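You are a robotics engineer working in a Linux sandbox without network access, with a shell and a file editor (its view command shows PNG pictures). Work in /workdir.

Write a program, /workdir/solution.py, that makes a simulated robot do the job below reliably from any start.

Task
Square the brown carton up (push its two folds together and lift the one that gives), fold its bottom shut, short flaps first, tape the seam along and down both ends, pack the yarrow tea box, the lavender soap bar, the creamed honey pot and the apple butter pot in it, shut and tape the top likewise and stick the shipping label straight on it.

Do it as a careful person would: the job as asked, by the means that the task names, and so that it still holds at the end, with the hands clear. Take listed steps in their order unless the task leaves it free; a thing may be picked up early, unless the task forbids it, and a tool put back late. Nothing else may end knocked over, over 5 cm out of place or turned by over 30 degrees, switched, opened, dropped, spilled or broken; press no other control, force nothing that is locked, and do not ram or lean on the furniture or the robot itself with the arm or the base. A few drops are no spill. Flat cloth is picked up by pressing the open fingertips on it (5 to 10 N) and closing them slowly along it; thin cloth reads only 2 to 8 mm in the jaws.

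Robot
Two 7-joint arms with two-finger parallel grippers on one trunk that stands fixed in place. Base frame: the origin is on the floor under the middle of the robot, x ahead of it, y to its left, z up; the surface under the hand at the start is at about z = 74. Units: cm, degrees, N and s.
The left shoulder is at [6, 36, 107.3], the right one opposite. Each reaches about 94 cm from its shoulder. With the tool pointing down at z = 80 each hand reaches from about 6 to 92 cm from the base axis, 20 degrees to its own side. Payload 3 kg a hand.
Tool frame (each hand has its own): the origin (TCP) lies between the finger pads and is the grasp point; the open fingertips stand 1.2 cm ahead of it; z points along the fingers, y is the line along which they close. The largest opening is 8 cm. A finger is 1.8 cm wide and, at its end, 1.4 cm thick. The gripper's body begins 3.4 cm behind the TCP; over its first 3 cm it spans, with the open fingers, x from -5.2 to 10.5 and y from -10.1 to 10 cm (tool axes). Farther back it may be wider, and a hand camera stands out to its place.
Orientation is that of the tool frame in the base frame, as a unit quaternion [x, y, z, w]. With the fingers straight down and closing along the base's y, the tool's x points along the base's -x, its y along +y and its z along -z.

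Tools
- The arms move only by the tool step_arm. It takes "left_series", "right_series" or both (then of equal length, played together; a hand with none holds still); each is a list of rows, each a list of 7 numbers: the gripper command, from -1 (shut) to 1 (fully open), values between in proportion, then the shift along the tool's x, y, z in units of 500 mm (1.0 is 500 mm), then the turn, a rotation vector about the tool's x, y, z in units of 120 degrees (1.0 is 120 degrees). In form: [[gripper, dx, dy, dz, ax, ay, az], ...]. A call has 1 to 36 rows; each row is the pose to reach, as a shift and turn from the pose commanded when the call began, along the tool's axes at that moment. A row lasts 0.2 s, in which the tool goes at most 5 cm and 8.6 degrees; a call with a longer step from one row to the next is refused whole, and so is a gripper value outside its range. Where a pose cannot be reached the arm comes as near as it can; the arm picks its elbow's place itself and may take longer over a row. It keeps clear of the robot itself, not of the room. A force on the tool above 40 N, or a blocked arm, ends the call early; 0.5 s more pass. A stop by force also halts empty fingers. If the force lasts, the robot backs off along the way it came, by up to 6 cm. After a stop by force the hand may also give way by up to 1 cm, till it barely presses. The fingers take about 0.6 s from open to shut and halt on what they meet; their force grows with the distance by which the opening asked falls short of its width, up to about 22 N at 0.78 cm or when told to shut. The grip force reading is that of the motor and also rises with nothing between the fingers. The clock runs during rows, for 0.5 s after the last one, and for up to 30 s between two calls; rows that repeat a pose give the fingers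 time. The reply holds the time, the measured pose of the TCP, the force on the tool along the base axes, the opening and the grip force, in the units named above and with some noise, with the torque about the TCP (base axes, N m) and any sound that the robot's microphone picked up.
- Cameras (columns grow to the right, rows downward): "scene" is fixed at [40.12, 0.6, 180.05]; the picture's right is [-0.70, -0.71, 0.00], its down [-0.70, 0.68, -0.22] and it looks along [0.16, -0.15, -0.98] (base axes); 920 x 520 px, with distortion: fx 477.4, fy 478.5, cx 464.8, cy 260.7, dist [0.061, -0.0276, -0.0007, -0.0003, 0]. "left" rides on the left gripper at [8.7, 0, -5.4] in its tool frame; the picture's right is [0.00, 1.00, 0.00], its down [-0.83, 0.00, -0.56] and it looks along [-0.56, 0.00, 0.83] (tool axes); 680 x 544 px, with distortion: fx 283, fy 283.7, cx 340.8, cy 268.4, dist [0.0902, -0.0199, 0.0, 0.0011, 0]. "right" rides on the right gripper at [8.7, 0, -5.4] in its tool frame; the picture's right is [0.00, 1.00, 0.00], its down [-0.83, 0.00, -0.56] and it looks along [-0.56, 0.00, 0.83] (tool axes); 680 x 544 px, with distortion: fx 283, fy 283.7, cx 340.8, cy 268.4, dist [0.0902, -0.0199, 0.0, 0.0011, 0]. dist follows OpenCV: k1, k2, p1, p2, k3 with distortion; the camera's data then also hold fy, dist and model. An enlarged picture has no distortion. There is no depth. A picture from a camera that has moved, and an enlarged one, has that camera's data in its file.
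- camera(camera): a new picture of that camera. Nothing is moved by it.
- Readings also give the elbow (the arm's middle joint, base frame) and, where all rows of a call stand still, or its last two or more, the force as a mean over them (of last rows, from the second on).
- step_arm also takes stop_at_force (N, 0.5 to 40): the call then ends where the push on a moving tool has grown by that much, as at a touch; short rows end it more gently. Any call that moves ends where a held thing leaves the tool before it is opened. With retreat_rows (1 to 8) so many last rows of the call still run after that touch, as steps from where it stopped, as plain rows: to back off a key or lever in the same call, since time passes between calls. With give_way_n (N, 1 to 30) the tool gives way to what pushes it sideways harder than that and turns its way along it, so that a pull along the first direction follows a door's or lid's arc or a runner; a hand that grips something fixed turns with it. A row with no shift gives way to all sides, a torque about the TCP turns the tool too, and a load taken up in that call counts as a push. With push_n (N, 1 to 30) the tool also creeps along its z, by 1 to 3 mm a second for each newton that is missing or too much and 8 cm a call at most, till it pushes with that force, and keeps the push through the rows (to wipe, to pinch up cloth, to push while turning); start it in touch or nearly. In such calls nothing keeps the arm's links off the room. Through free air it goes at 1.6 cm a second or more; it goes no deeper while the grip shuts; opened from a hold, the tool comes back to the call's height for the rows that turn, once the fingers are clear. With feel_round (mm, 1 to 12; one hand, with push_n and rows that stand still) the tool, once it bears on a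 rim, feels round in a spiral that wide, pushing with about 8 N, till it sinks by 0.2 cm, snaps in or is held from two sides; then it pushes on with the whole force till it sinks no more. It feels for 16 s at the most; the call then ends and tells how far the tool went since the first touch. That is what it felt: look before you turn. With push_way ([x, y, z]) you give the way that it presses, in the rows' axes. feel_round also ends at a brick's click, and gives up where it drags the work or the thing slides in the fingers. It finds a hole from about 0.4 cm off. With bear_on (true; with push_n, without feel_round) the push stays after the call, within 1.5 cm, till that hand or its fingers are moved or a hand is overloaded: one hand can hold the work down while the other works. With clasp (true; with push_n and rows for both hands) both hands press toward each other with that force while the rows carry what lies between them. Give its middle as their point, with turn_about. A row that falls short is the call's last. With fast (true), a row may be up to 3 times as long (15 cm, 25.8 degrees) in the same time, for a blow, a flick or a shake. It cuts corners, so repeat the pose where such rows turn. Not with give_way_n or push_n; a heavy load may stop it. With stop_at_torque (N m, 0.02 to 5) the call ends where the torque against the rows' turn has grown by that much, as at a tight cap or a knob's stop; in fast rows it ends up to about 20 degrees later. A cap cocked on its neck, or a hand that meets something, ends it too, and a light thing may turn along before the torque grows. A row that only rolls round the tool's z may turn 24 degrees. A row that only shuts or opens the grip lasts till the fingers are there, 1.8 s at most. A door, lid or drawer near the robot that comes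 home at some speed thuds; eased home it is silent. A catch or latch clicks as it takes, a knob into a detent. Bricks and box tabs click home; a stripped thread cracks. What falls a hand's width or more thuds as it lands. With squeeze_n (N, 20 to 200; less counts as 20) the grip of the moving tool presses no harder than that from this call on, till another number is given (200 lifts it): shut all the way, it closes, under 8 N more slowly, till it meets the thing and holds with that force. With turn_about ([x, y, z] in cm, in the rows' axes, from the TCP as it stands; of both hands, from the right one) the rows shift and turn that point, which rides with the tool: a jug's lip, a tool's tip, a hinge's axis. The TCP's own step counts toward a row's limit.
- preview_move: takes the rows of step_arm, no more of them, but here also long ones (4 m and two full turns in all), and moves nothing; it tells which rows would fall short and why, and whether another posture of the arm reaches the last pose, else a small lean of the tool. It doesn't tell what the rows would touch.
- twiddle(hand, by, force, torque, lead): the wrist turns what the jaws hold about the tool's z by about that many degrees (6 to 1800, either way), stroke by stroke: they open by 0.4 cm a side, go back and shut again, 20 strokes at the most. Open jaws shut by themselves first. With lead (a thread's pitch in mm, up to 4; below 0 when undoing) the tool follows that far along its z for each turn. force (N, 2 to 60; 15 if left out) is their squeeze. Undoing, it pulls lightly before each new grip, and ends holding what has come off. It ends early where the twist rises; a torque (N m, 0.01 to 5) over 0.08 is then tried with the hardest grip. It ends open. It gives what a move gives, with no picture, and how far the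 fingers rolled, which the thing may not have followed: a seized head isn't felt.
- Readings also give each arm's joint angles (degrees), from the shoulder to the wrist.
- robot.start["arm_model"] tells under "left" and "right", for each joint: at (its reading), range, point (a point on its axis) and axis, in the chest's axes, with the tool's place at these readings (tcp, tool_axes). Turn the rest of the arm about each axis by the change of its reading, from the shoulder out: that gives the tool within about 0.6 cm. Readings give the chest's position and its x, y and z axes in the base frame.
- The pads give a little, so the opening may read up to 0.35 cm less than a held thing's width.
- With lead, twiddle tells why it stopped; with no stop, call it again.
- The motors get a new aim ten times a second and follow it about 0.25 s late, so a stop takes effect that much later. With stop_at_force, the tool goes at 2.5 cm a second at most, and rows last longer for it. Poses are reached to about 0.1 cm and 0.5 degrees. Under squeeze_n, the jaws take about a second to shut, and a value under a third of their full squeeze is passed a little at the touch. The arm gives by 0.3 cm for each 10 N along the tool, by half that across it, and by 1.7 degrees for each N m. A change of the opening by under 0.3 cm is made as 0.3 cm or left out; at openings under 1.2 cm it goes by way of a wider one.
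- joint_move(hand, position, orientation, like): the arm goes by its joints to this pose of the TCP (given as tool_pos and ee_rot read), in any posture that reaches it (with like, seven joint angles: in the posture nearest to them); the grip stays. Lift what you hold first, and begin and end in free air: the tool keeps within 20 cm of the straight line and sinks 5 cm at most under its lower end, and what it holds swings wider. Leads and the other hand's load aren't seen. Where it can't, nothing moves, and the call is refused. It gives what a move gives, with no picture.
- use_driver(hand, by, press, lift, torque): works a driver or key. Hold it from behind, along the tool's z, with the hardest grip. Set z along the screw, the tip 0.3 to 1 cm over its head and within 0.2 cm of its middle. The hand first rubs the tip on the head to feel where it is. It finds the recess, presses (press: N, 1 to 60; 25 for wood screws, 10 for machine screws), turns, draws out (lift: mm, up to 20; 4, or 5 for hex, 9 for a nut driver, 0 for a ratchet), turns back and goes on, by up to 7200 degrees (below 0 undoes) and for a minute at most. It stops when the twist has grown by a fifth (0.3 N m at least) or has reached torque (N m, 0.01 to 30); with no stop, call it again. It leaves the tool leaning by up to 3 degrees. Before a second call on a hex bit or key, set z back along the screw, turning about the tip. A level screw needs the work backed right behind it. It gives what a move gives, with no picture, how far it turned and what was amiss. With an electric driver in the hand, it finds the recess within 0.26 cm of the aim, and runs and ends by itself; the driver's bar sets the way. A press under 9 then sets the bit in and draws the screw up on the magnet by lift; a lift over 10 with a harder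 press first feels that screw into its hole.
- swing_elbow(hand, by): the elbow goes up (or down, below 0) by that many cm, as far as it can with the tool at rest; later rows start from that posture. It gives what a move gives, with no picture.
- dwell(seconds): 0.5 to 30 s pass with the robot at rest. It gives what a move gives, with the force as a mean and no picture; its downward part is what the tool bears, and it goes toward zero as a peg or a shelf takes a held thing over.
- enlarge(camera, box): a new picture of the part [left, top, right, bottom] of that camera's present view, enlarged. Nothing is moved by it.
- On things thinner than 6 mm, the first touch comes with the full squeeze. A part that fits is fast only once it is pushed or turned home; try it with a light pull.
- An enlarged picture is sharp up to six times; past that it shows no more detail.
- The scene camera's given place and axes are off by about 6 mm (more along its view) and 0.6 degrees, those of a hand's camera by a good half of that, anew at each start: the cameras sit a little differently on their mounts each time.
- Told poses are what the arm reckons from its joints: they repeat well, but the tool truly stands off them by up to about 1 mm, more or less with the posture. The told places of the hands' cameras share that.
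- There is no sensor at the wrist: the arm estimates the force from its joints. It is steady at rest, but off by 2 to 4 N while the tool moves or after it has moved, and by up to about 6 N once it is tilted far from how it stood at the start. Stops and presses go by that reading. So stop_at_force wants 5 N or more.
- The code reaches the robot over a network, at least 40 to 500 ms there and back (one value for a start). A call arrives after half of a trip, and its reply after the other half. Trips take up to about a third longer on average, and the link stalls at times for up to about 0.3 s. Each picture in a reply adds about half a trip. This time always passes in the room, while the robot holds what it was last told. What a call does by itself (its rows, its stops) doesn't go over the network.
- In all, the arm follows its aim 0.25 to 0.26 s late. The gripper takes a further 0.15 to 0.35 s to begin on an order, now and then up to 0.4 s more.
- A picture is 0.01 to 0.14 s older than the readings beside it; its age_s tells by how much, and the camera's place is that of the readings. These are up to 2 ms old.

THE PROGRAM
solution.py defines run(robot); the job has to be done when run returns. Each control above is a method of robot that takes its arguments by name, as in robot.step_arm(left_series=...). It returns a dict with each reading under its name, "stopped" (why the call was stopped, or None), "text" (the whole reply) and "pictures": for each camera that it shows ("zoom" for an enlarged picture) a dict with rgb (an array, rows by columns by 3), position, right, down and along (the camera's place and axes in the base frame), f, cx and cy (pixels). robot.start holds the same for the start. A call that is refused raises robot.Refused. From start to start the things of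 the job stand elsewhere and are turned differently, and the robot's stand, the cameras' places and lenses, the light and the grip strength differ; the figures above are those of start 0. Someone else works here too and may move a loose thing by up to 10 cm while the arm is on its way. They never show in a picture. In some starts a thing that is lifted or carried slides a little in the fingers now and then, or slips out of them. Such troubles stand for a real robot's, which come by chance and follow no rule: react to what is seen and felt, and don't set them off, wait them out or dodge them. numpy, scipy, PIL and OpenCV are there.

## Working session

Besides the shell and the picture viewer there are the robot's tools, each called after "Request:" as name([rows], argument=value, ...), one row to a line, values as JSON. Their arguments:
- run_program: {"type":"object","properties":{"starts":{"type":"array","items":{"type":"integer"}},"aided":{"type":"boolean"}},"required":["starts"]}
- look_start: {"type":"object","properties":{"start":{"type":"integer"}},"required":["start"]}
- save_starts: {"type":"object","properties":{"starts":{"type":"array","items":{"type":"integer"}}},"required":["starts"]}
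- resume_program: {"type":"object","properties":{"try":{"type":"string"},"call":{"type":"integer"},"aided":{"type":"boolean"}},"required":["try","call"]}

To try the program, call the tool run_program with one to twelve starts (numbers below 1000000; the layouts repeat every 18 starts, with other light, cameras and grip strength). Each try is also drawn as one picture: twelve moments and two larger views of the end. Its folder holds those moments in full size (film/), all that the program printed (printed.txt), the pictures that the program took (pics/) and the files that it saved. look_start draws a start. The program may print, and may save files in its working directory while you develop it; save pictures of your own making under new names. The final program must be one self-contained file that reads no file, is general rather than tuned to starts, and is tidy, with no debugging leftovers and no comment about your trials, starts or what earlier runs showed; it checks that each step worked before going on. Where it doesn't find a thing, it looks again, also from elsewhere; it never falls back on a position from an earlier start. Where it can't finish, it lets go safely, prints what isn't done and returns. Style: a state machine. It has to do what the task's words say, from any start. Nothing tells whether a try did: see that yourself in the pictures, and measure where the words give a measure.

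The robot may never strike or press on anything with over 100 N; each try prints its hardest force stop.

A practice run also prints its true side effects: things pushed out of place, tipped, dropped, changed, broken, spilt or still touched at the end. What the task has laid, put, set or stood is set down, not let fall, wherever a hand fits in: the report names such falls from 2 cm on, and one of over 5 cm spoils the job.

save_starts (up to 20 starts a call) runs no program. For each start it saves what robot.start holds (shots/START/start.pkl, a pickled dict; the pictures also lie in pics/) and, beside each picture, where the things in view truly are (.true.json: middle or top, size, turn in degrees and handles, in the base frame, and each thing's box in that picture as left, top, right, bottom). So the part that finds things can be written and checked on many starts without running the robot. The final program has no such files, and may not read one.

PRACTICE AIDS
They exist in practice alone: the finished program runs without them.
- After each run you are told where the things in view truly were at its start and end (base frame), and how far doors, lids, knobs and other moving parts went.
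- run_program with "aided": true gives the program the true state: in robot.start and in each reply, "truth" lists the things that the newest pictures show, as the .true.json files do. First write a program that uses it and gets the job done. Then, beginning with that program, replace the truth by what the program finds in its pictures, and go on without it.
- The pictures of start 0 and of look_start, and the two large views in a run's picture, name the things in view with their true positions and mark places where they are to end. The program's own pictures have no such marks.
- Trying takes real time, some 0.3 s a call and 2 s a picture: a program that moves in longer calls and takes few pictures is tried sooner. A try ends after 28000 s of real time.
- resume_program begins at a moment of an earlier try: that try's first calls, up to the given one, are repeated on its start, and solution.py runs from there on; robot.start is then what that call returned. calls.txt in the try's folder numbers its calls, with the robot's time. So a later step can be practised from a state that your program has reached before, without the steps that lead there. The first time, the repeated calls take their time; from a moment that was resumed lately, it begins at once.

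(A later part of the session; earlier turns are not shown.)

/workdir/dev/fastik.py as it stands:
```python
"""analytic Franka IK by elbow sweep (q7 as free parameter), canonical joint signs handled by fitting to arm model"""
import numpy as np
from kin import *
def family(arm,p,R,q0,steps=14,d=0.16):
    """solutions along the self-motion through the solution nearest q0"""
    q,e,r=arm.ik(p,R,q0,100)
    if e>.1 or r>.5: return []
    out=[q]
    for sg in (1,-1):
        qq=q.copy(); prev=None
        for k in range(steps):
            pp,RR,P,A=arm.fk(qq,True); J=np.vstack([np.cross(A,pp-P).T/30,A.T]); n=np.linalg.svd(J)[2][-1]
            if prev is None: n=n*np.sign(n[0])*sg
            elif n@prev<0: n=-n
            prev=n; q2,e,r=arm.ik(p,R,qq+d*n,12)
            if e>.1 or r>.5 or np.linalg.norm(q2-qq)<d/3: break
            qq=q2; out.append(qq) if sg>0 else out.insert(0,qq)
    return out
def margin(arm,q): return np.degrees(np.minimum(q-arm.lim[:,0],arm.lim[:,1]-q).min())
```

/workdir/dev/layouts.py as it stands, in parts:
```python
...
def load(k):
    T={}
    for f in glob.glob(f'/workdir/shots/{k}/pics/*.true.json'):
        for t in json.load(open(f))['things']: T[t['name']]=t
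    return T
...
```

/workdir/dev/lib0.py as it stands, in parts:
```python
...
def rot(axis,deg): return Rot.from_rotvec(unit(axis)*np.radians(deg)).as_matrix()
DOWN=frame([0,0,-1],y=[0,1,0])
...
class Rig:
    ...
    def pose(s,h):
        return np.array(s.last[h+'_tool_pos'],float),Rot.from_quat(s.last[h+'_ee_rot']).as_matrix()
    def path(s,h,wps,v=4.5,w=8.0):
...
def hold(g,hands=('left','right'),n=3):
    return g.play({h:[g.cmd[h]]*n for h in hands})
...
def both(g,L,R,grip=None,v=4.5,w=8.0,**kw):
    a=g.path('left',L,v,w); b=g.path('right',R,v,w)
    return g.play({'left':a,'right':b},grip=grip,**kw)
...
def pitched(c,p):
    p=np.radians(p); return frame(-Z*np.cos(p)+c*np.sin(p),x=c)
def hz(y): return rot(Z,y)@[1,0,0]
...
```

View /tmp/m.png

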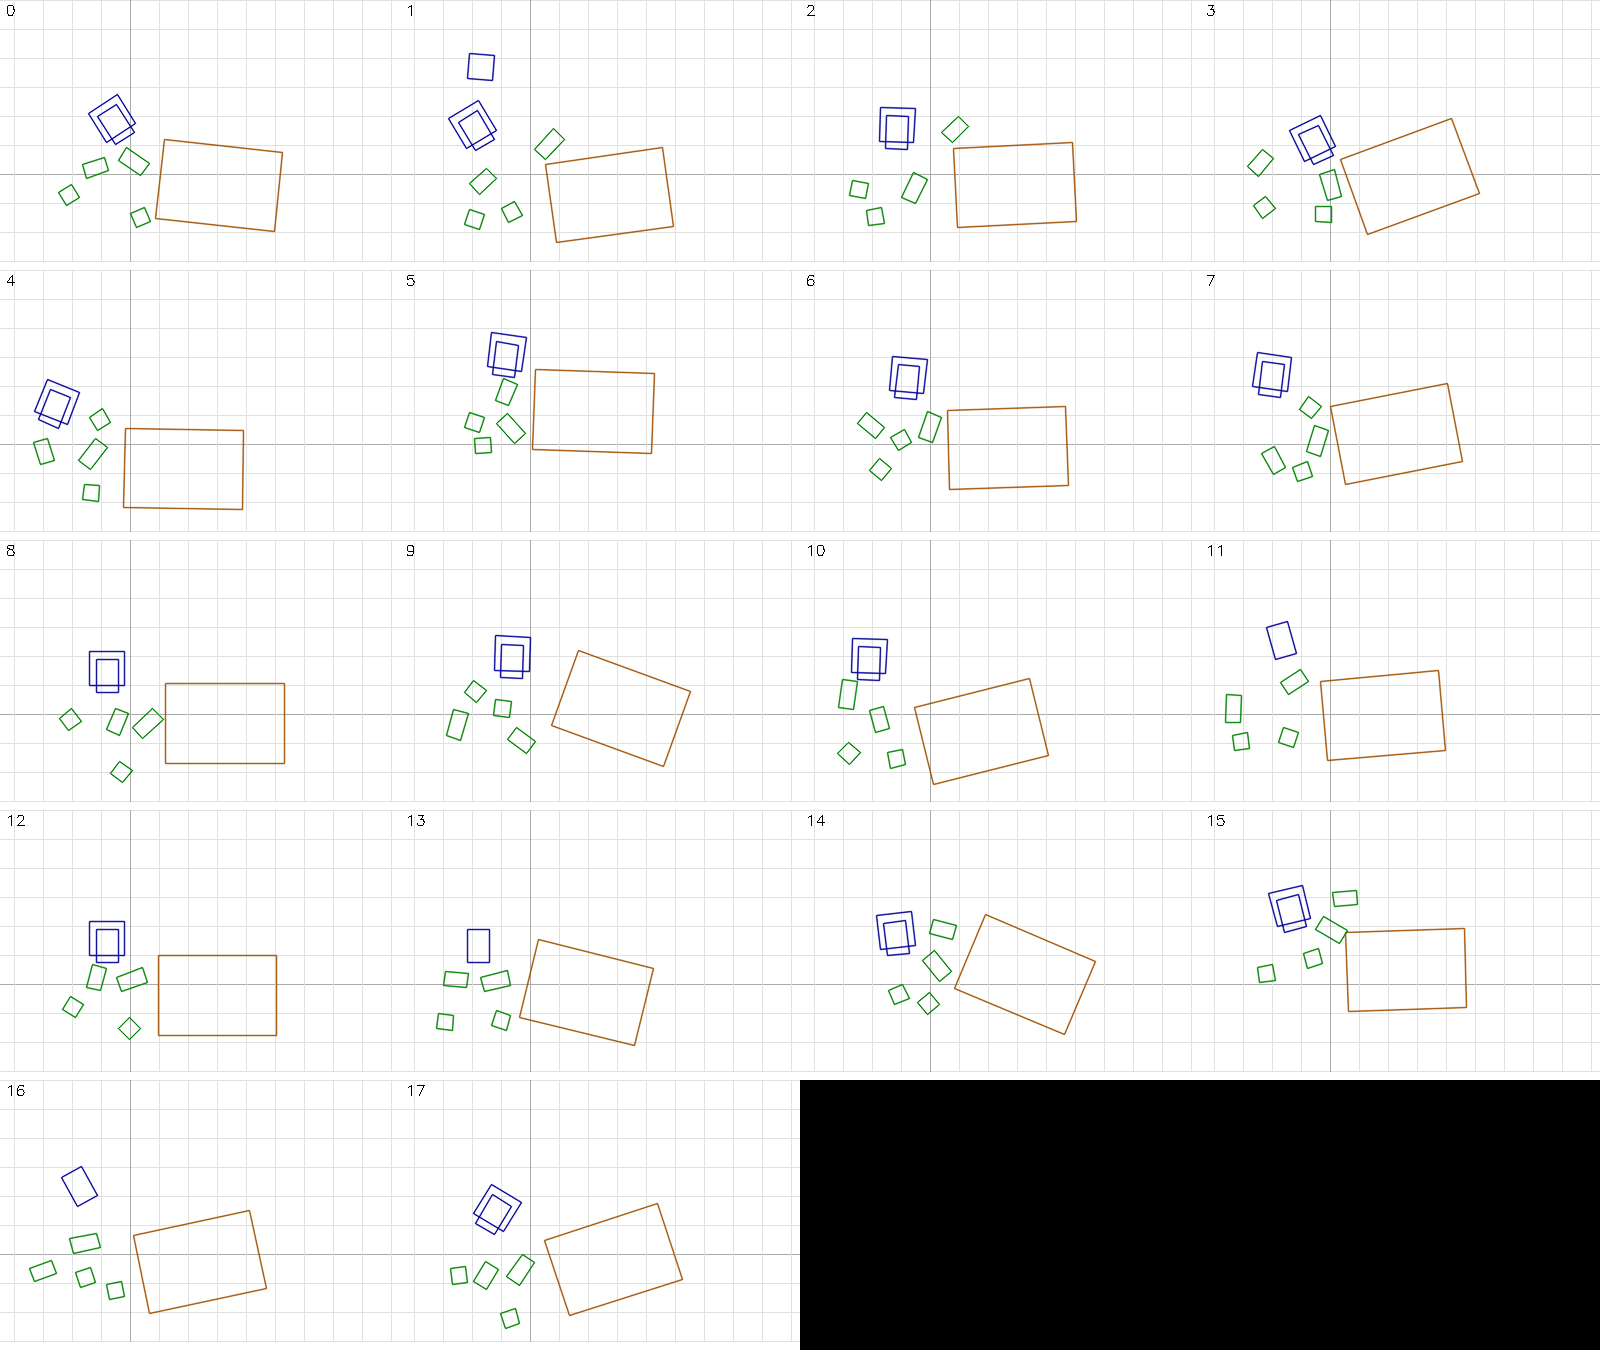

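```bash
cd /workdir && cat > solution.py <<'EOF'
import sys; sys.path.insert(0,'/workdir/dev')
from lib0 import *
def run(robot):
    g=Rig(robot); out=[]
    for (pl,yl,tl),(pr,yr,tr) in ((([60,18,112],0,22),([60,-50,112],0,22)),(([60,2,110],-85,10),([60,-32,110],85,10))):
        both(g,[(pl,pitched(-hz(yl),-tl))],[(pr,pitched(-hz(yr),-tr))]); hold(g,n=1)
        for h in ('left','right'):
            r=robot.camera(camera=h); out.append((h,r['pictures'][h],r.get('truth'),g.pose(h)))
    pickle.dump((out,{k:v for k,v in robot.start.items() if k!='pictures'}),open('survey.pkl','wb'))
EOF
python - <<'EOF'
import sys; sys.path.insert(0,'/workdir/dev')
from lib0 import *
print(np.round(pitched(-hz(0),-22),2), np.round(DOWN@rot([0,1,0],22),2))
import pickle
for k in range(0,18,3):
    s=pickle.load(open(f'/workdir/shots/{k}/start.pkl','rb')); print(s['left_tool_pos'],s['right_tool_pos'],s['chest position'],s['left_joint angles'])
print(s.keys()); print({k:v for k,v in s['pictures']['left'].items() if k!='rgb'})
print(cv2.__version__, hasattr(cv2,'SIFT_create'))
EOF
```

```text
[[-0.93  0.    0.37]
 [ 0.    1.    0.  ]
 [-0.37  0.   -0.93]] [[-0.93  0.   -0.37]
 [ 0.    1.    0.  ]
 [ 0.37  0.   -0.93]]
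[59.88, 16.62, 104.78] [49.44, -26.93, 105.83] [0.01, 0.01, 107.3] [15.6, 5.5, 4.3, 115.2, -0.5, 59.4, 20.1]
[58.14, 23.21, 103.49] [46.01, -24.75, 104.52] [-0.0, 0.01, 107.3] [8.4, 0.4, 5.4, 123.7, 0.0, 55.9, 13.8]
[49.82, 13.58, 103.04] [55.59, -31.81, 102.45] [0.0, 0.01, 107.29] [21.9, -6.7, 5.2, 132.7, 0.7, 54.0, 26.5]
[56.14, 18.82, 107.52] [47.07, -27.55, 108.4] [0.01, -0.01, 107.3] [14.1, -3.1, 4.7, 121.6, 0.3, 61.5, 18.7]
[58.32, 11.98, 98.48] [45.32, -25.46, 102.31] [-0.02, -0.0, 107.29] [19.5, 10.3, 5.3, 118.7, -1.2, 51.0, 25.5]
[63.69, 19.44, 104.5] [46.03, -26.69, 108.89] [-0.01, 0.01, 107.29] [10.6, 10.3, 5.8, 109.3, -1.2, 60.5, 16.8]
dict_keys(['stopped', 'text', 't', 'left_tool_pos', 'left_ee_rot', 'left_ft_force', 'left_moment', 'left_width', 'left_finger_force', 'left_joint angles', 'left_elbow', 'right_tool_pos', 'right_ee_rot', 'right_ft_force', 'right_moment', 'right_width', 'right_finger_force', 'right_joint angles', 'right_elbow', 'chest position', 'chest axes', 'pictures', 'arm_model'])
{'position': array([ 55.  ,  19.42, 109.93]), 'right': array([ 3.e-04,  1.e+00, -8.e-04]), 'down': array([8.268e-01, 2.000e-04, 5.625e-01]), 'along': array([ 5.625e-01, -8.000e-04, -8.268e-01]), 'f': 283.0, 'cx': 340.8, 'cy': 268.4, 'fy': 283.7, 'dist': array([ 0.0902, -0.0199,  0.    ,  0.0011,  0.    ]), 'model': 'radial', 'age_s': 0.024}
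4.12.0 True
```

```bash
cd /workdir && sed -i 's/-hz(yl),-tl/-hz(yl),tl/; s/-hz(yr),-tr/-hz(yr),tr/' solution.py && grep pitched solution.py
```

```text
        both(g,[(pl,pitched(-hz(yl),tl))],[(pr,pitched(-hz(yr),tr))]); hold(g,n=1)
```

Request:
run_program(starts=[18], aided=true)

```text
start 18: the program ran to its end; ended at 7 s after 8 calls; force stops 0; side effects: none; picture: runs/049_start18/film.png
truly, at the start (base frame, cm): brown carton middle [56.9, -22.1, 74.2], turned -96.0 degrees; yarrow tea box middle [64.2, -1.0, 75.8], turned -124.0 degrees; brown carton inside top [52.4, -21.6, 82.8], turned -96.0 degrees; lavender soap bar middle [62.2, 12.1, 75.3], turned -72.0 degrees; creamed honey pot middle [52.8, 21.3, 76.0], turned 30.0 degrees; apple butter pot middle [45.0, -3.5, 76.0], turned 113.0 degrees; shipping label middle [77.0, 5.0, 81.5], turned -57.0 degrees; brown carton back wall middle [55.0, -39.0, 75.2], turned to 178.0 degrees (shut 90.0, open 0.0); brown carton back bottom flap middle [45.7, -38.0, 75.2], turned to 0.0 degrees (shut 90.0, open 0.0); brown carton back top flap middle [64.3, -40.0, 75.2], turned to 0.0 degrees (shut 90.0, open 0.0); brown carton front bottom flap middle [47.5, -21.1, 74.2], turned to 0.0 degrees (shut 90.0, open 0.0); brown carton left wall middle [57.3, -18.6, 74.9], turned to 2.0 degrees (shut 90.0, open 0.0); brown carton left bottom flap middle [48.3, -17.6, 74.9], turned to 0.0 degrees (shut 90.0, open 0.0); brown carton front top flap middle [66.2, -23.1, 74.2], turned to 0.0 degrees (shut 90.0, open 0.0); label feeder middle [79.2, 6.4, 77.7], turned -57.0 degrees; brown carton left top flap middle [66.2, -19.6, 74.9], turned to 0.0 degrees (shut 90.0, open 0.0)
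truly, at the end (base frame, cm): brown carton middle [56.9, -22.1, 74.2], turned -96.0 degrees; yarrow tea box middle [64.2, -1.0, 75.8], turned -124.0 degrees; brown carton inside top [52.4, -21.6, 82.8], turned -96.0 degrees; lavender soap bar middle [62.2, 12.1, 75.3], turned -72.0 degrees; creamed honey pot middle [52.8, 21.3, 76.0], turned 30.0 degrees; apple butter pot middle [45.0, -3.5, 76.0], turned 113.0 degrees; shipping label middle [77.0, 5.0, 81.5], turned -57.0 degrees; brown carton back wall middle [55.0, -39.0, 75.2], turned to 178.0 degrees (shut 90.0, open 0.0); brown carton back top flap middle [64.3, -40.0, 75.2], turned to 0.0 degrees (shut 90.0, open 0.0); brown carton front top flap middle [66.2, -23.1, 74.2], turned to 0.0 degrees (shut 90.0, open 0.0); brown carton left wall middle [57.3, -18.6, 74.9], turned to 2.0 degrees (shut 90.0, open 0.0); brown carton left top flap middle [66.2, -19.6, 74.9], turned to 0.0 degrees (shut 90.0, open 0.0); label feeder middle [79.2, 6.4, 77.7], turned -57.0 degrees; brown carton back bottom flap middle [45.7, -38.0, 75.2], turned to 0.0 degrees (shut 90.0, open 0.0); brown carton front bottom flap middle [47.5, -21.1, 74.2], turned to 0.0 degrees (shut 90.0, open 0.0); brown carton left bottom flap middle [48.3, -17.6, 74.9], turned to 0.0 degrees (shut 90.0, open 0.0)
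truly, parts that move: brown carton back wall turns from 90 (shut) to 0 (open) degrees: 178 at the start, 178 to 178 on the way, 178 at the end; brown carton back bottom flap turns from 90 (shut) to 0 (open) degrees: 0 at the start, 0 to 0 on the way, 0 at the end; brown carton back top flap turns from 90 (shut) to 0 (open) degrees: 0 at the start, 0 to 0 on the way, 0 at the end; brown carton front bottom flap turns from 90 (shut) to 0 (open) degrees: 0 at the start, 0 to 0 on the way, 0 at the end; brown carton left wall turns from 90 (shut) to 0 (open) degrees: 2 at the start, 2 to 2 on the way, 2 at the end; brown carton left bottom flap turns from 90 (shut) to 0 (open) degrees: 0 at the start, 0 to 0 on the way, 0 at the end; brown carton front top flap turns from 90 (shut) to 0 (open) degrees: 0 at the start, 0 to 0 on the way, 0 at the end; brown carton left top flap turns from 90 (shut) to 0 (open) degrees: 0 at the start, 0 to 0 on the way, 0 at the end
```

```bash
cd /workdir && python - <<'EOF'
import pickle,cv2,numpy as np
out,s=pickle.load(open('runs/049_start18/survey.pkl','rb'))
ims=[o[1]['rgb'][:,:,::-1] for o in out]
cv2.imwrite('/tmp/m.jpg',np.vstack([np.hstack(ims[:2]),np.hstack(ims[2:])]))
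print(sorted({t['name'] for o in out for t in o[2] if 'carton' not in t['name']}))
for o in out:
    for t in o[2]:
        if 'gun' in t['name'] or 'leaf' in t['name'] or 'jar' in t['name']: print(t)
EOF
```

```text
['apple butter pot', 'creamed honey pot', 'label feeder', 'lavender soap bar', 'red tape gun', 'shipping label', 'yarrow tea box']
{'name': 'red tape gun', 'centre': [60.4, -69.6, 76.9], 'size': [30.7, 12.5, 5.8], 'yaw': 10.0, 'tilt': 0, 'foot_top_z': [74.0, 79.8], 'handles': [[51.5, -72.9, 76.9]]}
{'name': 'red tape gun', 'centre': [60.4, -69.6, 76.9], 'size': [30.7, 12.5, 5.8], 'yaw': 10.0, 'tilt': 0, 'foot_top_z': [74.0, 79.8], 'handles': [[51.5, -72.9, 76.9]]}
```

View /tmp/m.jpg

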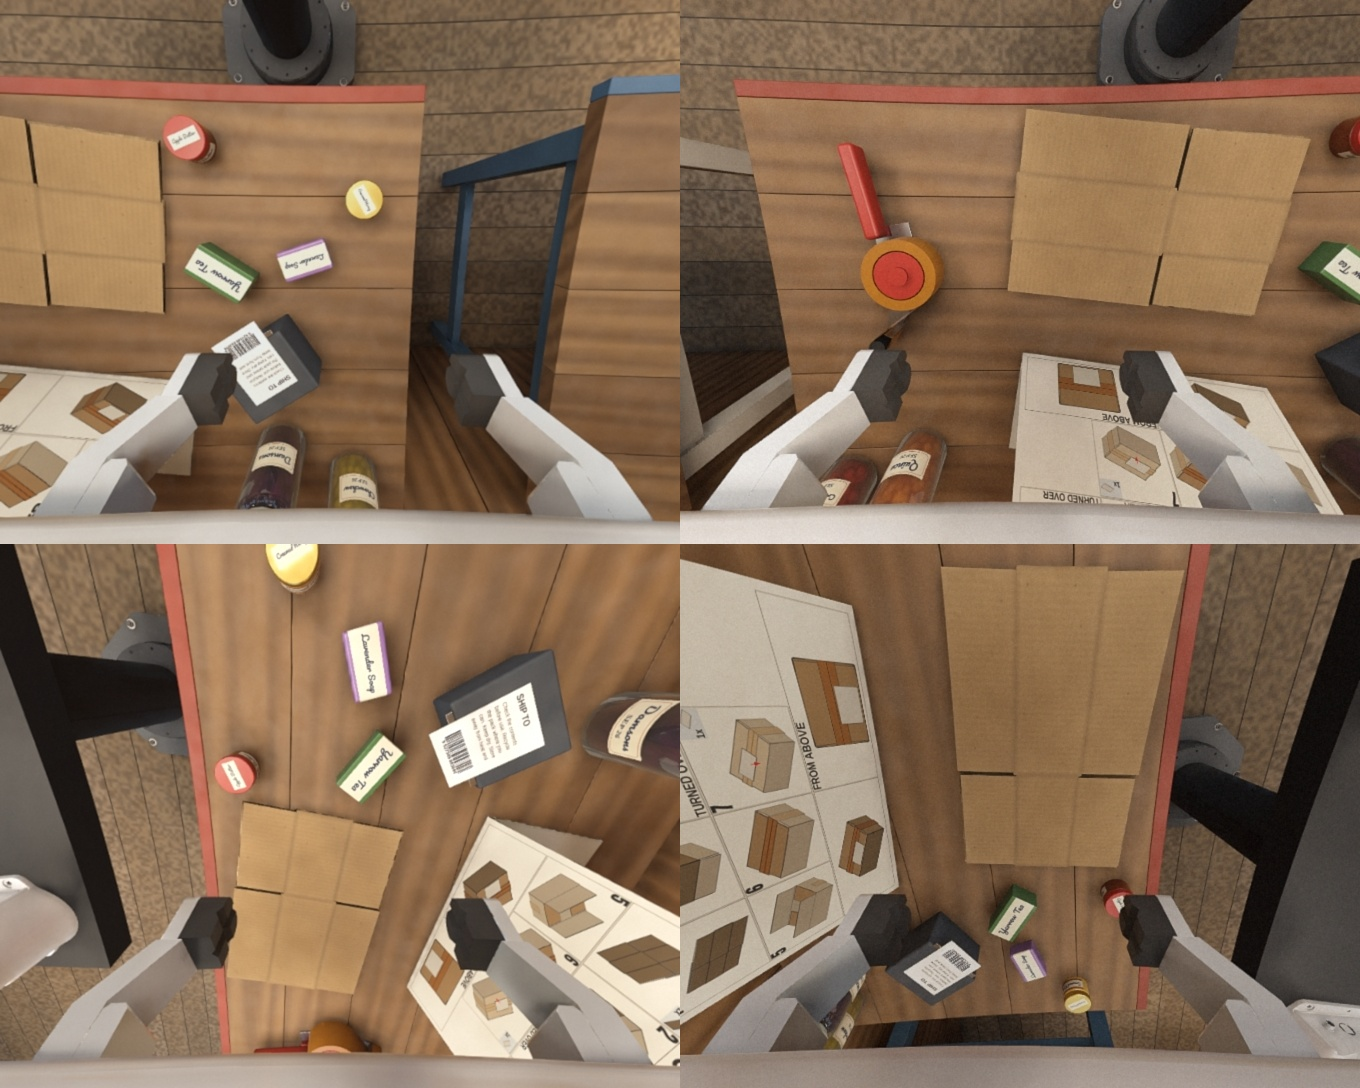

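```bash
cd /workdir && sed -i 's/\[60,18,112\]/[67,16,112]/; s/\[60,-50,112\]/[67,-50,112]/; s/\[60,2,110\]/[64,2,110]/; s/\[60,-32,110\]/[64,-32,110]/' solution.py && grep 112 solution.py
```

```text
    for (pl,yl,tl),(pr,yr,tr) in ((([67,16,112],0,22),([67,-50,112],0,22)),(([64,2,110],-85,10),([64,-32,110],85,10))):
```

Request:
run_program(starts=[19,20,21,22,23,24,25,26,27,28,29,30], aided=true)

```text
start 19: the program ran to its end; ended at 10 s after 8 calls; force stops 0; side effects: none; picture: runs/050_start19/film.png
truly, at the start (base frame, cm): brown carton middle [51.5, -18.8, 74.2], turned -82.0 degrees; yarrow tea box middle [70.3, -6.6, 75.8], turned 137.0 degrees; brown carton inside top [47.1, -19.4, 82.8], turned -82.0 degrees; lavender soap bar middle [57.5, 16.4, 75.3], turned -48.0 degrees; creamed honey pot middle [46.9, 6.4, 76.0], turned -151.0 degrees; apple butter pot middle [44.4, 19.4, 76.0], turned -18.0 degrees; shipping label middle [74.9, 18.7, 81.5], turned -59.0 degrees; label feeder middle [77.1, 20.0, 77.7], turned -59.0 degrees; brown carton back bottom flap middle [44.7, -37.0, 75.2], turned to 0.0 degrees (shut 90.0, open 0.0); brown carton front bottom flap middle [42.2, -20.2, 74.2], turned to 0.0 degrees (shut 90.0, open 0.0); brown carton left bottom flap middle [42.1, -16.6, 74.9], turned to 0.0 degrees (shut 90.0, open 0.0); brown carton back wall middle [54.0, -35.6, 75.2], turned to 178.0 degrees (shut 90.0, open 0.0); brown carton left wall middle [51.0, -15.3, 74.9], turned to 2.0 degrees (shut 90.0, open 0.0); brown carton back top flap middle [63.3, -34.2, 75.2], turned to 0.0 degrees (shut 90.0, open 0.0); brown carton front top flap middle [60.8, -17.4, 74.2], turned to 0.0 degrees (shut 90.0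, open 0.0); brown carton left top flap middle [59.9, -14.0, 74.9], turned to 0.0 degrees (shut 90.0, open 0.0)
truly, at the end (base frame, cm): brown carton middle [51.5, -18.8, 74.2], turned -82.0 degrees; yarrow tea box middle [70.3, -6.6, 75.8], turned 137.0 degrees; brown carton inside top [47.1, -19.4, 82.8], turned -82.0 degrees; lavender soap bar middle [57.5, 16.4, 75.3], turned -48.0 degrees; creamed honey pot middle [46.9, 6.4, 76.0], turned -151.0 degrees; apple butter pot middle [44.4, 19.4, 76.0], turned -18.0 degrees; shipping label middle [74.9, 18.7, 81.5], turned -59.0 degrees; brown carton back top flap middle [63.3, -34.2, 75.2], turned to 0.0 degrees (shut 90.0, open 0.0); brown carton back wall middle [54.0, -35.6, 75.2], turned to 178.0 degrees (shut 90.0, open 0.0); carton leaflet middle [91.0, -26.4, 87.3], turned -93.0 degrees; brown carton left top flap middle [59.9, -14.0, 74.9], turned to 0.0 degrees (shut 90.0, open 0.0); brown carton front top flap middle [60.8, -17.4, 74.2], turned to 0.0 degrees (shut 90.0, open 0.0); label feeder middle [77.1, 20.0, 77.7], turned -59.0 degrees; brown carton back bottom flap middle [44.7, -37.0, 75.2], turned to 0.0 degrees (shut 90.0, open 0.0); brown carton left wall middle [51.0, -15.3, 74.9], turned to 2.0 degrees (shut 90.0, open 0.0); red tape gun middle [60.4, -59.6, 76.9], turned 10.0 degrees
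truly, parts that move: brown carton back bottom flap turns from 90 (shut) to 0 (open) degrees: 0 at the start, 0 to 0 on the way, 0 at the end; brown carton front bottom flap turns from 90 (shut) to 0 (open) degrees: 0 at the start, 0 to 0 on the way, 0 at the end; brown carton left bottom flap turns from 90 (shut) to 0 (open) degrees: 0 at the start, 0 to 0 on the way, 0 at the end; brown carton back wall turns from 90 (shut) to 0 (open) degrees: 178 at the start, 178 to 178 on the way, 178 at the end; brown carton left wall turns from 90 (shut) to 0 (open) degrees: 2 at the start, 2 to 2 on the way, 2 at the end; brown carton back top flap turns from 90 (shut) to 0 (open) degrees: 0 at the start, 0 to 0 on the way, 0 at the end; brown carton front top flap turns from 90 (shut) to 0 (open) degrees: 0 at the start, 0 to 0 on the way, 0 at the end; brown carton left top flap turns from 90 (shut) to 0 (open) degrees: 0 at the start, 0 to 0 on the way, 0 at the end

start 20: the program ran to its end; ended at 8 s after 8 calls; force stops 0; side effects: none; picture: runs/050_start20/film.png
truly, at the start (base frame, cm): brown carton middle [55.7, -20.6, 74.2], turned -87.0 degrees; yarrow tea box middle [55.1, 5.5, 75.8], turned 154.0 degrees; brown carton inside top [51.3, -20.8, 82.8], turned -87.0 degrees; lavender soap bar middle [75.3, -8.4, 75.3], turned -45.0 degrees; creamed honey pot middle [45.3, 19.0, 76.0], turned 99.0 degrees; apple butter pot middle [54.7, 24.6, 76.0], turned 169.0 degrees; shipping label middle [74.2, 11.6, 81.5], turned -92.0 degrees; brown carton back wall middle [56.7, -37.5, 75.2], turned to 178.0 degrees (shut 90.0, open 0.0); brown carton back top flap middle [66.0, -37.0, 75.2], turned to 0.0 degrees (shut 90.0, open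 0.0); brown carton left wall middle [55.5, -17.1, 74.9], turned to 2.0 degrees (shut 90.0, open 0.0); brown carton back bottom flap middle [47.3, -38.1, 75.2], turned to 0.0 degrees (shut 90.0, open 0.0); brown carton front top flap middle [65.1, -20.1, 74.2], turned to 0.0 degrees (shut 90.0, open 0.0); brown carton left top flap middle [64.5, -16.6, 74.9], turned to 0.0 degrees (shut 90.0, open 0.0); label feeder middle [76.8, 11.5, 77.7], turned -92.0 degrees; brown carton front bottom flap middle [46.3, -21.1, 74.2], turned to 0.0 degrees (shut 90.0, open 0.0); brown carton left bottom flap middle [46.5, -17.6, 74.9], turned to 0.0 degrees (shut 90.0, open 0.0)
truly, at the end (base frame, cm): brown carton middle [55.7, -20.6, 74.2], turned -87.0 degrees; yarrow tea box middle [55.1, 5.5, 75.8], turned 154.0 degrees; brown carton inside top [51.3, -20.8, 82.8], turned -87.0 degrees; lavender soap bar middle [75.3, -8.4, 75.3], turned -45.0 degrees; creamed honey pot middle [45.3, 19.0, 76.0], turned 99.0 degrees; apple butter pot middle [54.7, 24.6, 76.0], turned 169.0 degrees; shipping label middle [74.2, 11.6, 81.5], turned -92.0 degrees; brown carton back top flap middle [66.0, -37.0, 75.2], turned to 0.0 degrees (shut 90.0, open 0.0); brown carton back wall middle [56.7, -37.5, 75.2], turned to 178.0 degrees (shut 90.0, open 0.0); label feeder middle [76.8, 11.5, 77.7], turned -92.0 degrees; brown carton front top flap middle [65.1, -20.1, 74.2], turned to 0.0 degrees (shut 90.0, open 0.0); brown carton left top flap middle [64.5, -16.6, 74.9], turned to 0.0 degrees (shut 90.0, open 0.0); brown carton back bottom flap middle [47.3, -38.1, 75.2], turned to 0.0 degrees (shut 90.0, open 0.0); brown carton left wall middle [55.5, -17.1, 74.9], turned to 2.0 degrees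 (shut 90.0, open 0.0); carton leaflet middle [95.0, -31.5, 87.3], turned -86.0 degrees; brown carton front bottom flap middle [46.3, -21.1, 74.2], turned to 0.0 degrees (shut 90.0, open 0.0)
truly, parts that move: brown carton back wall turns from 90 (shut) to 0 (open) degrees: 178 at the start, 178 to 178 on the way, 178 at the end; brown carton back top flap turns from 90 (shut) to 0 (open) degrees: 0 at the start, 0 to 0 on the way, 0 at the end; brown carton left wall turns from 90 (shut) to 0 (open) degrees: 2 at the start, 2 to 2 on the way, 2 at the end; brown carton back bottom flap turns from 90 (shut) to 0 (open) degrees: 0 at the start, 0 to 0 on the way, 0 at the end; brown carton front top flap turns from 90 (shut) to 0 (open) degrees: 0 at the start, 0 to 0 on the way, 0 at the end; brown carton left top flap turns from 90 (shut) to 0 (open) degrees: 0 at the start, 0 to 0 on the way, 0 at the end; brown carton front bottom flap turns from 90 (shut) to 0 (open) degrees: 0 at the start, 0 to 0 on the way, 0 at the end; brown carton left bottom flap turns from 90 (shut) to 0 (open) degrees: 0 at the start, 0 to 0 on the way, 0 at the end

start 21: the program ran to its end; ended at 10 s after 8 calls; force stops 0; side effects: none; picture: runs/050_start21/film.png
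truly, at the start (base frame, cm): brown carton middle [56.2, -19.3, 74.2], turned -70.0 degrees; yarrow tea box middle [56.1, -0.1, 75.8], turned 16.0 degrees; brown carton inside top [52.0, -20.9, 82.8], turned -70.0 degrees; lavender soap bar middle [63.9, 24.2, 75.3], turned 140.0 degrees; creamed honey pot middle [46.1, 2.4, 76.0], turned 88.0 degrees; apple butter pot middle [48.6, 22.9, 76.0], turned -52.0 degrees; shipping label middle [70.0, 5.0, 81.5], turned -64.0 degrees; brown carton left bottom flap middle [46.5, -19.2, 74.9], turned to 0.0 degrees (shut 90.0, open 0.0); brown carton front bottom flap middle [47.4, -22.6, 74.2], turned to 0.0 degrees (shut 90.0, open 0.0); brown carton left wall middle [54.9, -16.0, 74.9], turned to 2.0 degrees (shut 90.0, open 0.0); brown carton back bottom flap middle [53.3, -38.5, 75.2], turned to 0.0 degrees (shut 90.0, open 0.0); brown carton back wall middle [62.1, -35.3, 75.2], turned to 178.0 degrees (shut 90.0, open 0.0); label feeder middle [72.3, 6.2, 77.7], turned -64.0 degrees; brown carton left top flap middle [63.4, -12.9, 74.9], turned to 0.0 degrees (shut 90.0, open 0.0); brown carton front top flap middle [65.0, -16.1, 74.2], turned to 0.0 degrees (shut 90.0, open 0.0); brown carton back top flap middle [70.9, -32.0, 75.2], turned to 0.0 degrees (shut 90.0, open 0.0)
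truly, at the end (base frame, cm): brown carton middle [56.2, -19.3, 74.2], turned -70.0 degrees; yarrow tea box middle [56.1, -0.1, 75.8], turned 16.0 degrees; brown carton inside top [52.0, -20.9, 82.8], turned -70.0 degrees; lavender soap bar middle [63.9, 24.2, 75.3], turned 140.0 degrees; creamed honey pot middle [46.1, 2.4, 76.0], turned 88.0 degrees; apple butter pot middle [48.6, 22.9, 76.0], turned -52.0 degrees; shipping label middle [70.0, 5.0, 81.5], turned -64.0 degrees; label feeder middle [72.3, 6.2, 77.7], turned -64.0 degrees; brown carton back wall middle [62.1, -35.3, 75.2], turned to 178.0 degrees (shut 90.0, open 0.0); brown carton back top flap middle [70.9, -32.0, 75.2], turned to 0.0 degrees (shut 90.0, open 0.0); brown carton back bottom flap middle [53.3, -38.5, 75.2], turned to 0.0 degrees (shut 90.0, open 0.0); brown carton left top flap middle [63.4, -12.9, 74.9], turned to 0.0 degrees (shut 90.0, open 0.0); brown carton front top flap middle [65.0, -16.1, 74.2], turned to 0.0 degrees (shut 90.0, open 0.0); brown carton left wall middle [54.9, -16.0, 74.9], turned to 2.0 degrees (shut 90.0, open 0.0); brown carton front bottom flap middle [47.4, -22.6, 74.2], turned to 0.0 degrees (shut 90.0, open 0.0); brown carton left bottom flap middle [46.5, -19.2, 74.9], turned to 0.0 degrees (shut 90.0, open 0.0)
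truly, parts that move: brown carton left bottom flap turns from 90 (shut) to 0 (open) degrees: 0 at the start, 0 to 0 on the way, 0 at the end; brown carton front bottom flap turns from 90 (shut) to 0 (open) degrees: 0 at the start, 0 to 0 on the way, 0 at the end; brown carton left wall turns from 90 (shut) to 0 (open) degrees: 2 at the start, 2 to 2 on the way, 2 at the end; brown carton back bottom flap turns from 90 (shut) to 0 (open) degrees: 0 at the start, 0 to 0 on the way, 0 at the end; brown carton back wall turns from 90 (shut) to 0 (open) degrees: 178 at the start, 178 to 178 on the way, 178 at the end; brown carton left top flap turns from 90 (shut) to 0 (open) degrees: 0 at the start, 0 to 0 on the way, 0 at the end; brown carton front top flap turns from 90 (shut) to 0 (open) degrees: 0 at the start, 0 to 0 on the way, 0 at the end; brown carton back top flap turns from 90 (shut) to 0 (open) degrees: 0 at the start, 0 to 0 on the way, 0 at the end

start 22: the program ran to its end; ended at 12 s after 8 calls; force stops 0; side effects: none; picture: runs/050_start22/film.png
truly, at the start (base frame, cm): brown carton middle [51.6, -9.9, 74.2], turned -91.0 degrees; yarrow tea box middle [56.6, 12.9, 75.8], turned -37.0 degrees; brown carton inside top [47.1, -9.8, 82.8], turned -91.0 degrees; lavender soap bar middle [57.4, 29.9, 75.3], turned -162.0 degrees; creamed honey pot middle [68.4, 10.4, 76.0], turned -148.0 degrees; apple butter pot middle [43.2, 13.6, 76.0], turned -96.0 degrees; shipping label middle [72.2, 26.2, 81.5], turned -112.0 degrees; brown carton front top flap middle [60.9, -10.1, 74.2], turned to 0.0 degrees (shut 90.0, open 0.0); brown carton left top flap middle [60.6, -6.6, 74.9], turned to 0.0 degrees (shut 90.0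, open 0.0); brown carton left wall middle [51.6, -6.4, 74.9], turned to 2.0 degrees (shut 90.0, open 0.0); brown carton back top flap middle [60.5, -27.1, 75.2], turned to 0.0 degrees (shut 90.0, open 0.0); brown carton back wall middle [51.1, -26.9, 75.2], turned to 178.0 degrees (shut 90.0, open 0.0); carton leaflet middle [82.0, -25.4, 87.3], turned -105.0 degrees; label feeder middle [74.6, 25.2, 77.7], turned -112.0 degrees; brown carton left bottom flap middle [42.7, -6.1, 74.9], turned to 0.0 degrees (shut 90.0, open 0.0); brown carton front bottom flap middle [42.2, -9.6, 74.2], turned to 0.0 degrees (shut 90.0, open 0.0)
truly, at the end (base frame, cm): brown carton middle [51.6, -9.9, 74.2], turned -91.0 degrees; yarrow tea box middle [56.6, 12.9, 75.8], turned -37.0 degrees; brown carton inside top [47.1, -9.8, 82.8], turned -91.0 degrees; lavender soap bar middle [57.4, 29.9, 75.3], turned -162.0 degrees; creamed honey pot middle [68.4, 10.4, 76.0], turned -148.0 degrees; apple butter pot middle [43.2, 13.6, 76.0], turned -96.0 degrees; shipping label middle [72.2, 26.2, 81.5], turned -112.0 degrees; carton leaflet middle [82.0, -25.4, 87.3], turned -105.0 degrees; brown carton back top flap middle [60.5, -27.1, 75.2], turned to 0.0 degrees (shut 90.0, open 0.0); brown carton left top flap middle [60.6, -6.6, 74.9], turned to 0.0 degrees (shut 90.0, open 0.0); brown carton back wall middle [51.1, -26.9, 75.2], turned to 178.0 degrees (shut 90.0, open 0.0); brown carton front top flap middle [60.9, -10.1, 74.2], turned to 0.0 degrees (shut 90.0, open 0.0); brown carton left wall middle [51.6, -6.4, 74.9], turned to 2.0 degrees (shut 90.0, open 0.0); label feeder middle [74.6, 25.2, 77.7], turned -112.0 degrees; brown carton back bottom flap middle [41.7, -26.6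, 75.2], turned to 0.0 degrees (shut 90.0, open 0.0); brown carton right bottom flap middle [42.0, -30.1, 74.5], turned to -0.0 degrees (shut 90.0, open 0.0)
truly, parts that move: brown carton front top flap turns from 90 (shut) to 0 (open) degrees: 0 at the start, 0 to 0 on the way, 0 at the end; brown carton left top flap turns from 90 (shut) to 0 (open) degrees: 0 at the start, 0 to 0 on the way, 0 at the end; brown carton left wall turns from 90 (shut) to 0 (open) degrees: 2 at the start, 2 to 2 on the way, 2 at the end; brown carton back top flap turns from 90 (shut) to 0 (open) degrees: 0 at the start, 0 to 0 on the way, 0 at the end; brown carton back wall turns from 90 (shut) to 0 (open) degrees: 178 at the start, 178 to 178 on the way, 178 at the end; brown carton left bottom flap turns from 90 (shut) to 0 (open) degrees: 0 at the start, 0 to 0 on the way, 0 at the end; brown carton front bottom flap turns from 90 (shut) to 0 (open) degrees: 0 at the start, 0 to 0 on the way, 0 at the end; brown carton right top flap turns from 90 (shut) to 0 (open) degrees: -0 at the start, -0 to -0 on the way, -0 at the end

start 23: the program ran to its end; ended at 9 s after 8 calls; force stops 0; side effects: none; picture: runs/050_start23/film.png
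truly, at the start (base frame, cm): brown carton middle [71.5, -13.3, 74.2], turned -92.0 degrees; yarrow tea box middle [65.4, 6.7, 75.8], turned -138.0 degrees; brown carton inside top [67.0, -13.1, 82.8], turned -92.0 degrees; lavender soap bar middle [77.8, 8.4, 75.3], turned 158.0 degrees; creamed honey pot middle [59.5, 16.3, 76.0], turned 4.0 degrees; apple butter pot middle [67.4, 19.3, 76.0], turned -19.0 degrees; shipping label middle [89.0, 8.6, 81.5], turned -98.0 degrees; brown carton back bottom flap middle [61.4, -29.9, 75.2], turned to 0.0 degrees (shut 90.0, open 0.0); brown carton right bottom flap middle [61.7, -33.4, 74.5], turned to -0.0 degrees (shut 90.0, open 0.0); brown carton front bottom flap middle [62.1, -12.9, 74.2], turned to 0.0 degrees (shut 90.0, open 0.0); brown carton left bottom flap middle [62.7, -9.4, 74.9], turned to 0.0 degrees (shut 90.0, open 0.0); brown carton back wall middle [70.8, -30.3, 75.2], turned to 178.0 degrees (shut 90.0, open 0.0); brown carton left wall middle [71.6, -9.8, 74.9], turned to 2.0 degrees (shut 90.0, open 0.0); brown carton back top flap middle [80.2, -30.7, 75.2], turned to 0.0 degrees (shut 90.0, open 0.0); label feeder middle [91.6, 8.2, 77.7], turned -98.0 degrees; brown carton front top flap middle [80.9, -13.7, 74.2], turned to 0.0 degrees (shut 90.0, open 0.0)
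truly, at the end (base frame, cm): brown carton middle [71.5, -13.3, 74.2], turned -92.0 degrees; yarrow tea box middle [65.4, 6.7, 75.8], turned -138.0 degrees; brown carton inside top [67.0, -13.1, 82.8], turned -92.0 degrees; lavender soap bar middle [77.8, 8.4, 75.3], turned 158.0 degrees; creamed honey pot middle [59.5, 16.3, 76.0], turned 4.0 degrees; apple butter pot middle [67.4, 19.3, 76.0], turned -19.0 degrees; shipping label middle [89.0, 8.6, 81.5], turned -98.0 degrees; brown carton back bottom flap middle [61.4, -29.9, 75.2], turned to 0.0 degrees (shut 90.0, open 0.0); brown carton back wall middle [70.8, -30.3, 75.2], turned to 178.0 degrees (shut 90.0, open 0.0); brown carton left bottom flap middle [62.7, -9.4, 74.9], turned to 0.0 degrees (shut 90.0, open 0.0); brown carton left wall middle [71.6, -9.8, 74.9], turned to 2.0 degrees (shut 90.0, open 0.0); brown carton back top flap middle [80.2, -30.7, 75.2], turned to 0.0 degrees (shut 90.0, open 0.0); brown carton front bottom flap middle [62.1, -12.9, 74.2], turned to 0.0 degrees (shut 90.0, open 0.0); brown carton left top flap middle [80.6, -10.2, 74.9], turned to 0.0 degrees (shut 90.0, open 0.0); brown carton front top flap middle [80.9, -13.7, 74.2], turned to 0.0 degrees (shut 90.0, open 0.0); label feeder middle [91.6, 8.2, 77.7], turned -98.0 degrees
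truly, parts that move: brown carton back bottom flap turns from 90 (shut) to 0 (open) degrees: 0 at the start, 0 to 0 on the way, 0 at the end; brown carton right bottom flap turns from 90 (shut) to 0 (open) degrees: -0 at the start, -0 to -0 on the way, -0 at the end; brown carton front bottom flap turns from 90 (shut) to 0 (open) degrees: 0 at the start, 0 to 0 on the way, 0 at the end; brown carton left bottom flap turns from 90 (shut) to 0 (open) degrees: 0 at the start, 0 to 0 on the way, 0 at the end; brown carton back wall turns from 90 (shut) to 0 (open) degrees: 178 at the start, 178 to 178 on the way, 178 at the end; brown carton left wall turns from 90 (shut) to 0 (open) degrees: 2 at the start, 2 to 2 on the way, 2 at the end; brown carton back top flap turns from 90 (shut) to 0 (open) degrees: 0 at the start, 0 to 0 on the way, 0 at the end; brown carton front top flap turns from 90 (shut) to 0 (open) degrees: 0 at the start, 0 to 0 on the way, 0 at the end

start 24: the program ran to its end; ended at 9 s after 8 calls; force stops 0; side effects: none; picture: runs/050_start24/film.png
truly, at the start (base frame, cm): brown carton middle [58.3, -18.2, 74.2], turned -88.0 degrees; yarrow tea box middle [65.7, 0.2, 75.8], turned -20.0 degrees; brown carton inside top [53.9, -18.4, 82.8], turned -88.0 degrees; lavender soap bar middle [66.4, 20.6, 75.3], turned -129.0 degrees; creamed honey pot middle [61.4, 10.1, 76.0], turned 30.0 degrees; apple butter pot middle [51.2, 17.3, 76.0], turned -129.0 degrees; shipping label middle [81.3, 7.9, 81.5], turned -96.0 degrees; brown carton back bottom flap middle [49.6, -35.5, 75.2], turned to 0.0 degrees (shut 90.0, open 0.0); brown carton back wall middle [59.0, -35.1, 75.2], turned to 178.0 degrees (shut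 90.0, open 0.0); brown carton front bottom flap middle [49.0, -18.6, 74.2], turned to 0.0 degrees (shut 90.0, open 0.0); brown carton left bottom flap middle [49.2, -15.0, 74.9], turned to 0.0 degrees (shut 90.0, open 0.0); brown carton left wall middle [58.2, -14.7, 74.9], turned to 2.0 degrees (shut 90.0, open 0.0); brown carton back top flap middle [68.4, -34.8, 75.2], turned to 0.0 degrees (shut 90.0, open 0.0); brown carton front top flap middle [67.7, -17.8, 74.2], turned to 0.0 degrees (shut 90.0, open 0.0); brown carton left top flap middle [67.2, -14.3, 74.9], turned to 0.0 degrees (shut 90.0, open 0.0); label feeder middle [83.8, 7.7, 77.7], turned -96.0 degrees
truly, at the end (base frame, cm): brown carton middle [58.3, -18.2, 74.2], turned -88.0 degrees; yarrow tea box middle [65.7, 0.2, 75.8], turned -20.0 degrees; brown carton inside top [53.9, -18.4, 82.8], turned -88.0 degrees; lavender soap bar middle [66.4, 20.6, 75.3], turned -129.0 degrees; creamed honey pot middle [61.4, 10.1, 76.0], turned 30.0 degrees; apple butter pot middle [51.2, 17.3, 76.0], turned -129.0 degrees; shipping label middle [81.3, 7.9, 81.5], turned -96.0 degrees; brown carton back top flap middle [68.4, -34.8, 75.2], turned to 0.0 degrees (shut 90.0, open 0.0); brown carton back wall middle [59.0, -35.1, 75.2], turned to 178.0 degrees (shut 90.0, open 0.0); brown carton back bottom flap middle [49.6, -35.5, 75.2], turned to 0.0 degrees (shut 90.0, open 0.0); label feeder middle [83.8, 7.7, 77.7], turned -96.0 degrees; brown carton front top flap middle [67.7, -17.8, 74.2], turned to 0.0 degrees (shut 90.0, open 0.0); brown carton left top flap middle [67.2, -14.3, 74.9], turned to 0.0 degrees (shut 90.0, open 0.0); brown carton left wall middle [58.2, -14.7, 74.9], turned to 2.0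 degrees (shut 90.0, open 0.0); brown carton front bottom flap middle [49.0, -18.6, 74.2], turned to 0.0 degrees (shut 90.0, open 0.0); brown carton left bottom flap middle [49.2, -15.0, 74.9], turned to 0.0 degrees (shut 90.0, open 0.0)
truly, parts that move: brown carton back bottom flap turns from 90 (shut) to 0 (open) degrees: 0 at the start, 0 to 0 on the way, 0 at the end; brown carton back wall turns from 90 (shut) to 0 (open) degrees: 178 at the start, 178 to 178 on the way, 178 at the end; brown carton front bottom flap turns from 90 (shut) to 0 (open) degrees: 0 at the start, 0 to 0 on the way, 0 at the end; brown carton left bottom flap turns from 90 (shut) to 0 (open) degrees: 0 at the start, 0 to 0 on the way, 0 at the end; brown carton left wall turns from 90 (shut) to 0 (open) degrees: 2 at the start, 2 to 2 on the way, 2 at the end; brown carton back top flap turns from 90 (shut) to 0 (open) degrees: 0 at the start, 0 to 0 on the way, 0 at the end; brown carton front top flap turns from 90 (shut) to 0 (open) degrees: 0 at the start, 0 to 0 on the way, 0 at the end; brown carton left top flap turns from 90 (shut) to 0 (open) degrees: 0 at the start, 0 to 0 on the way, 0 at the end

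start 25: the program ran to its end; ended at 9 s after 8 calls; force stops 0; side effects: none; picture: runs/050_start25/film.png
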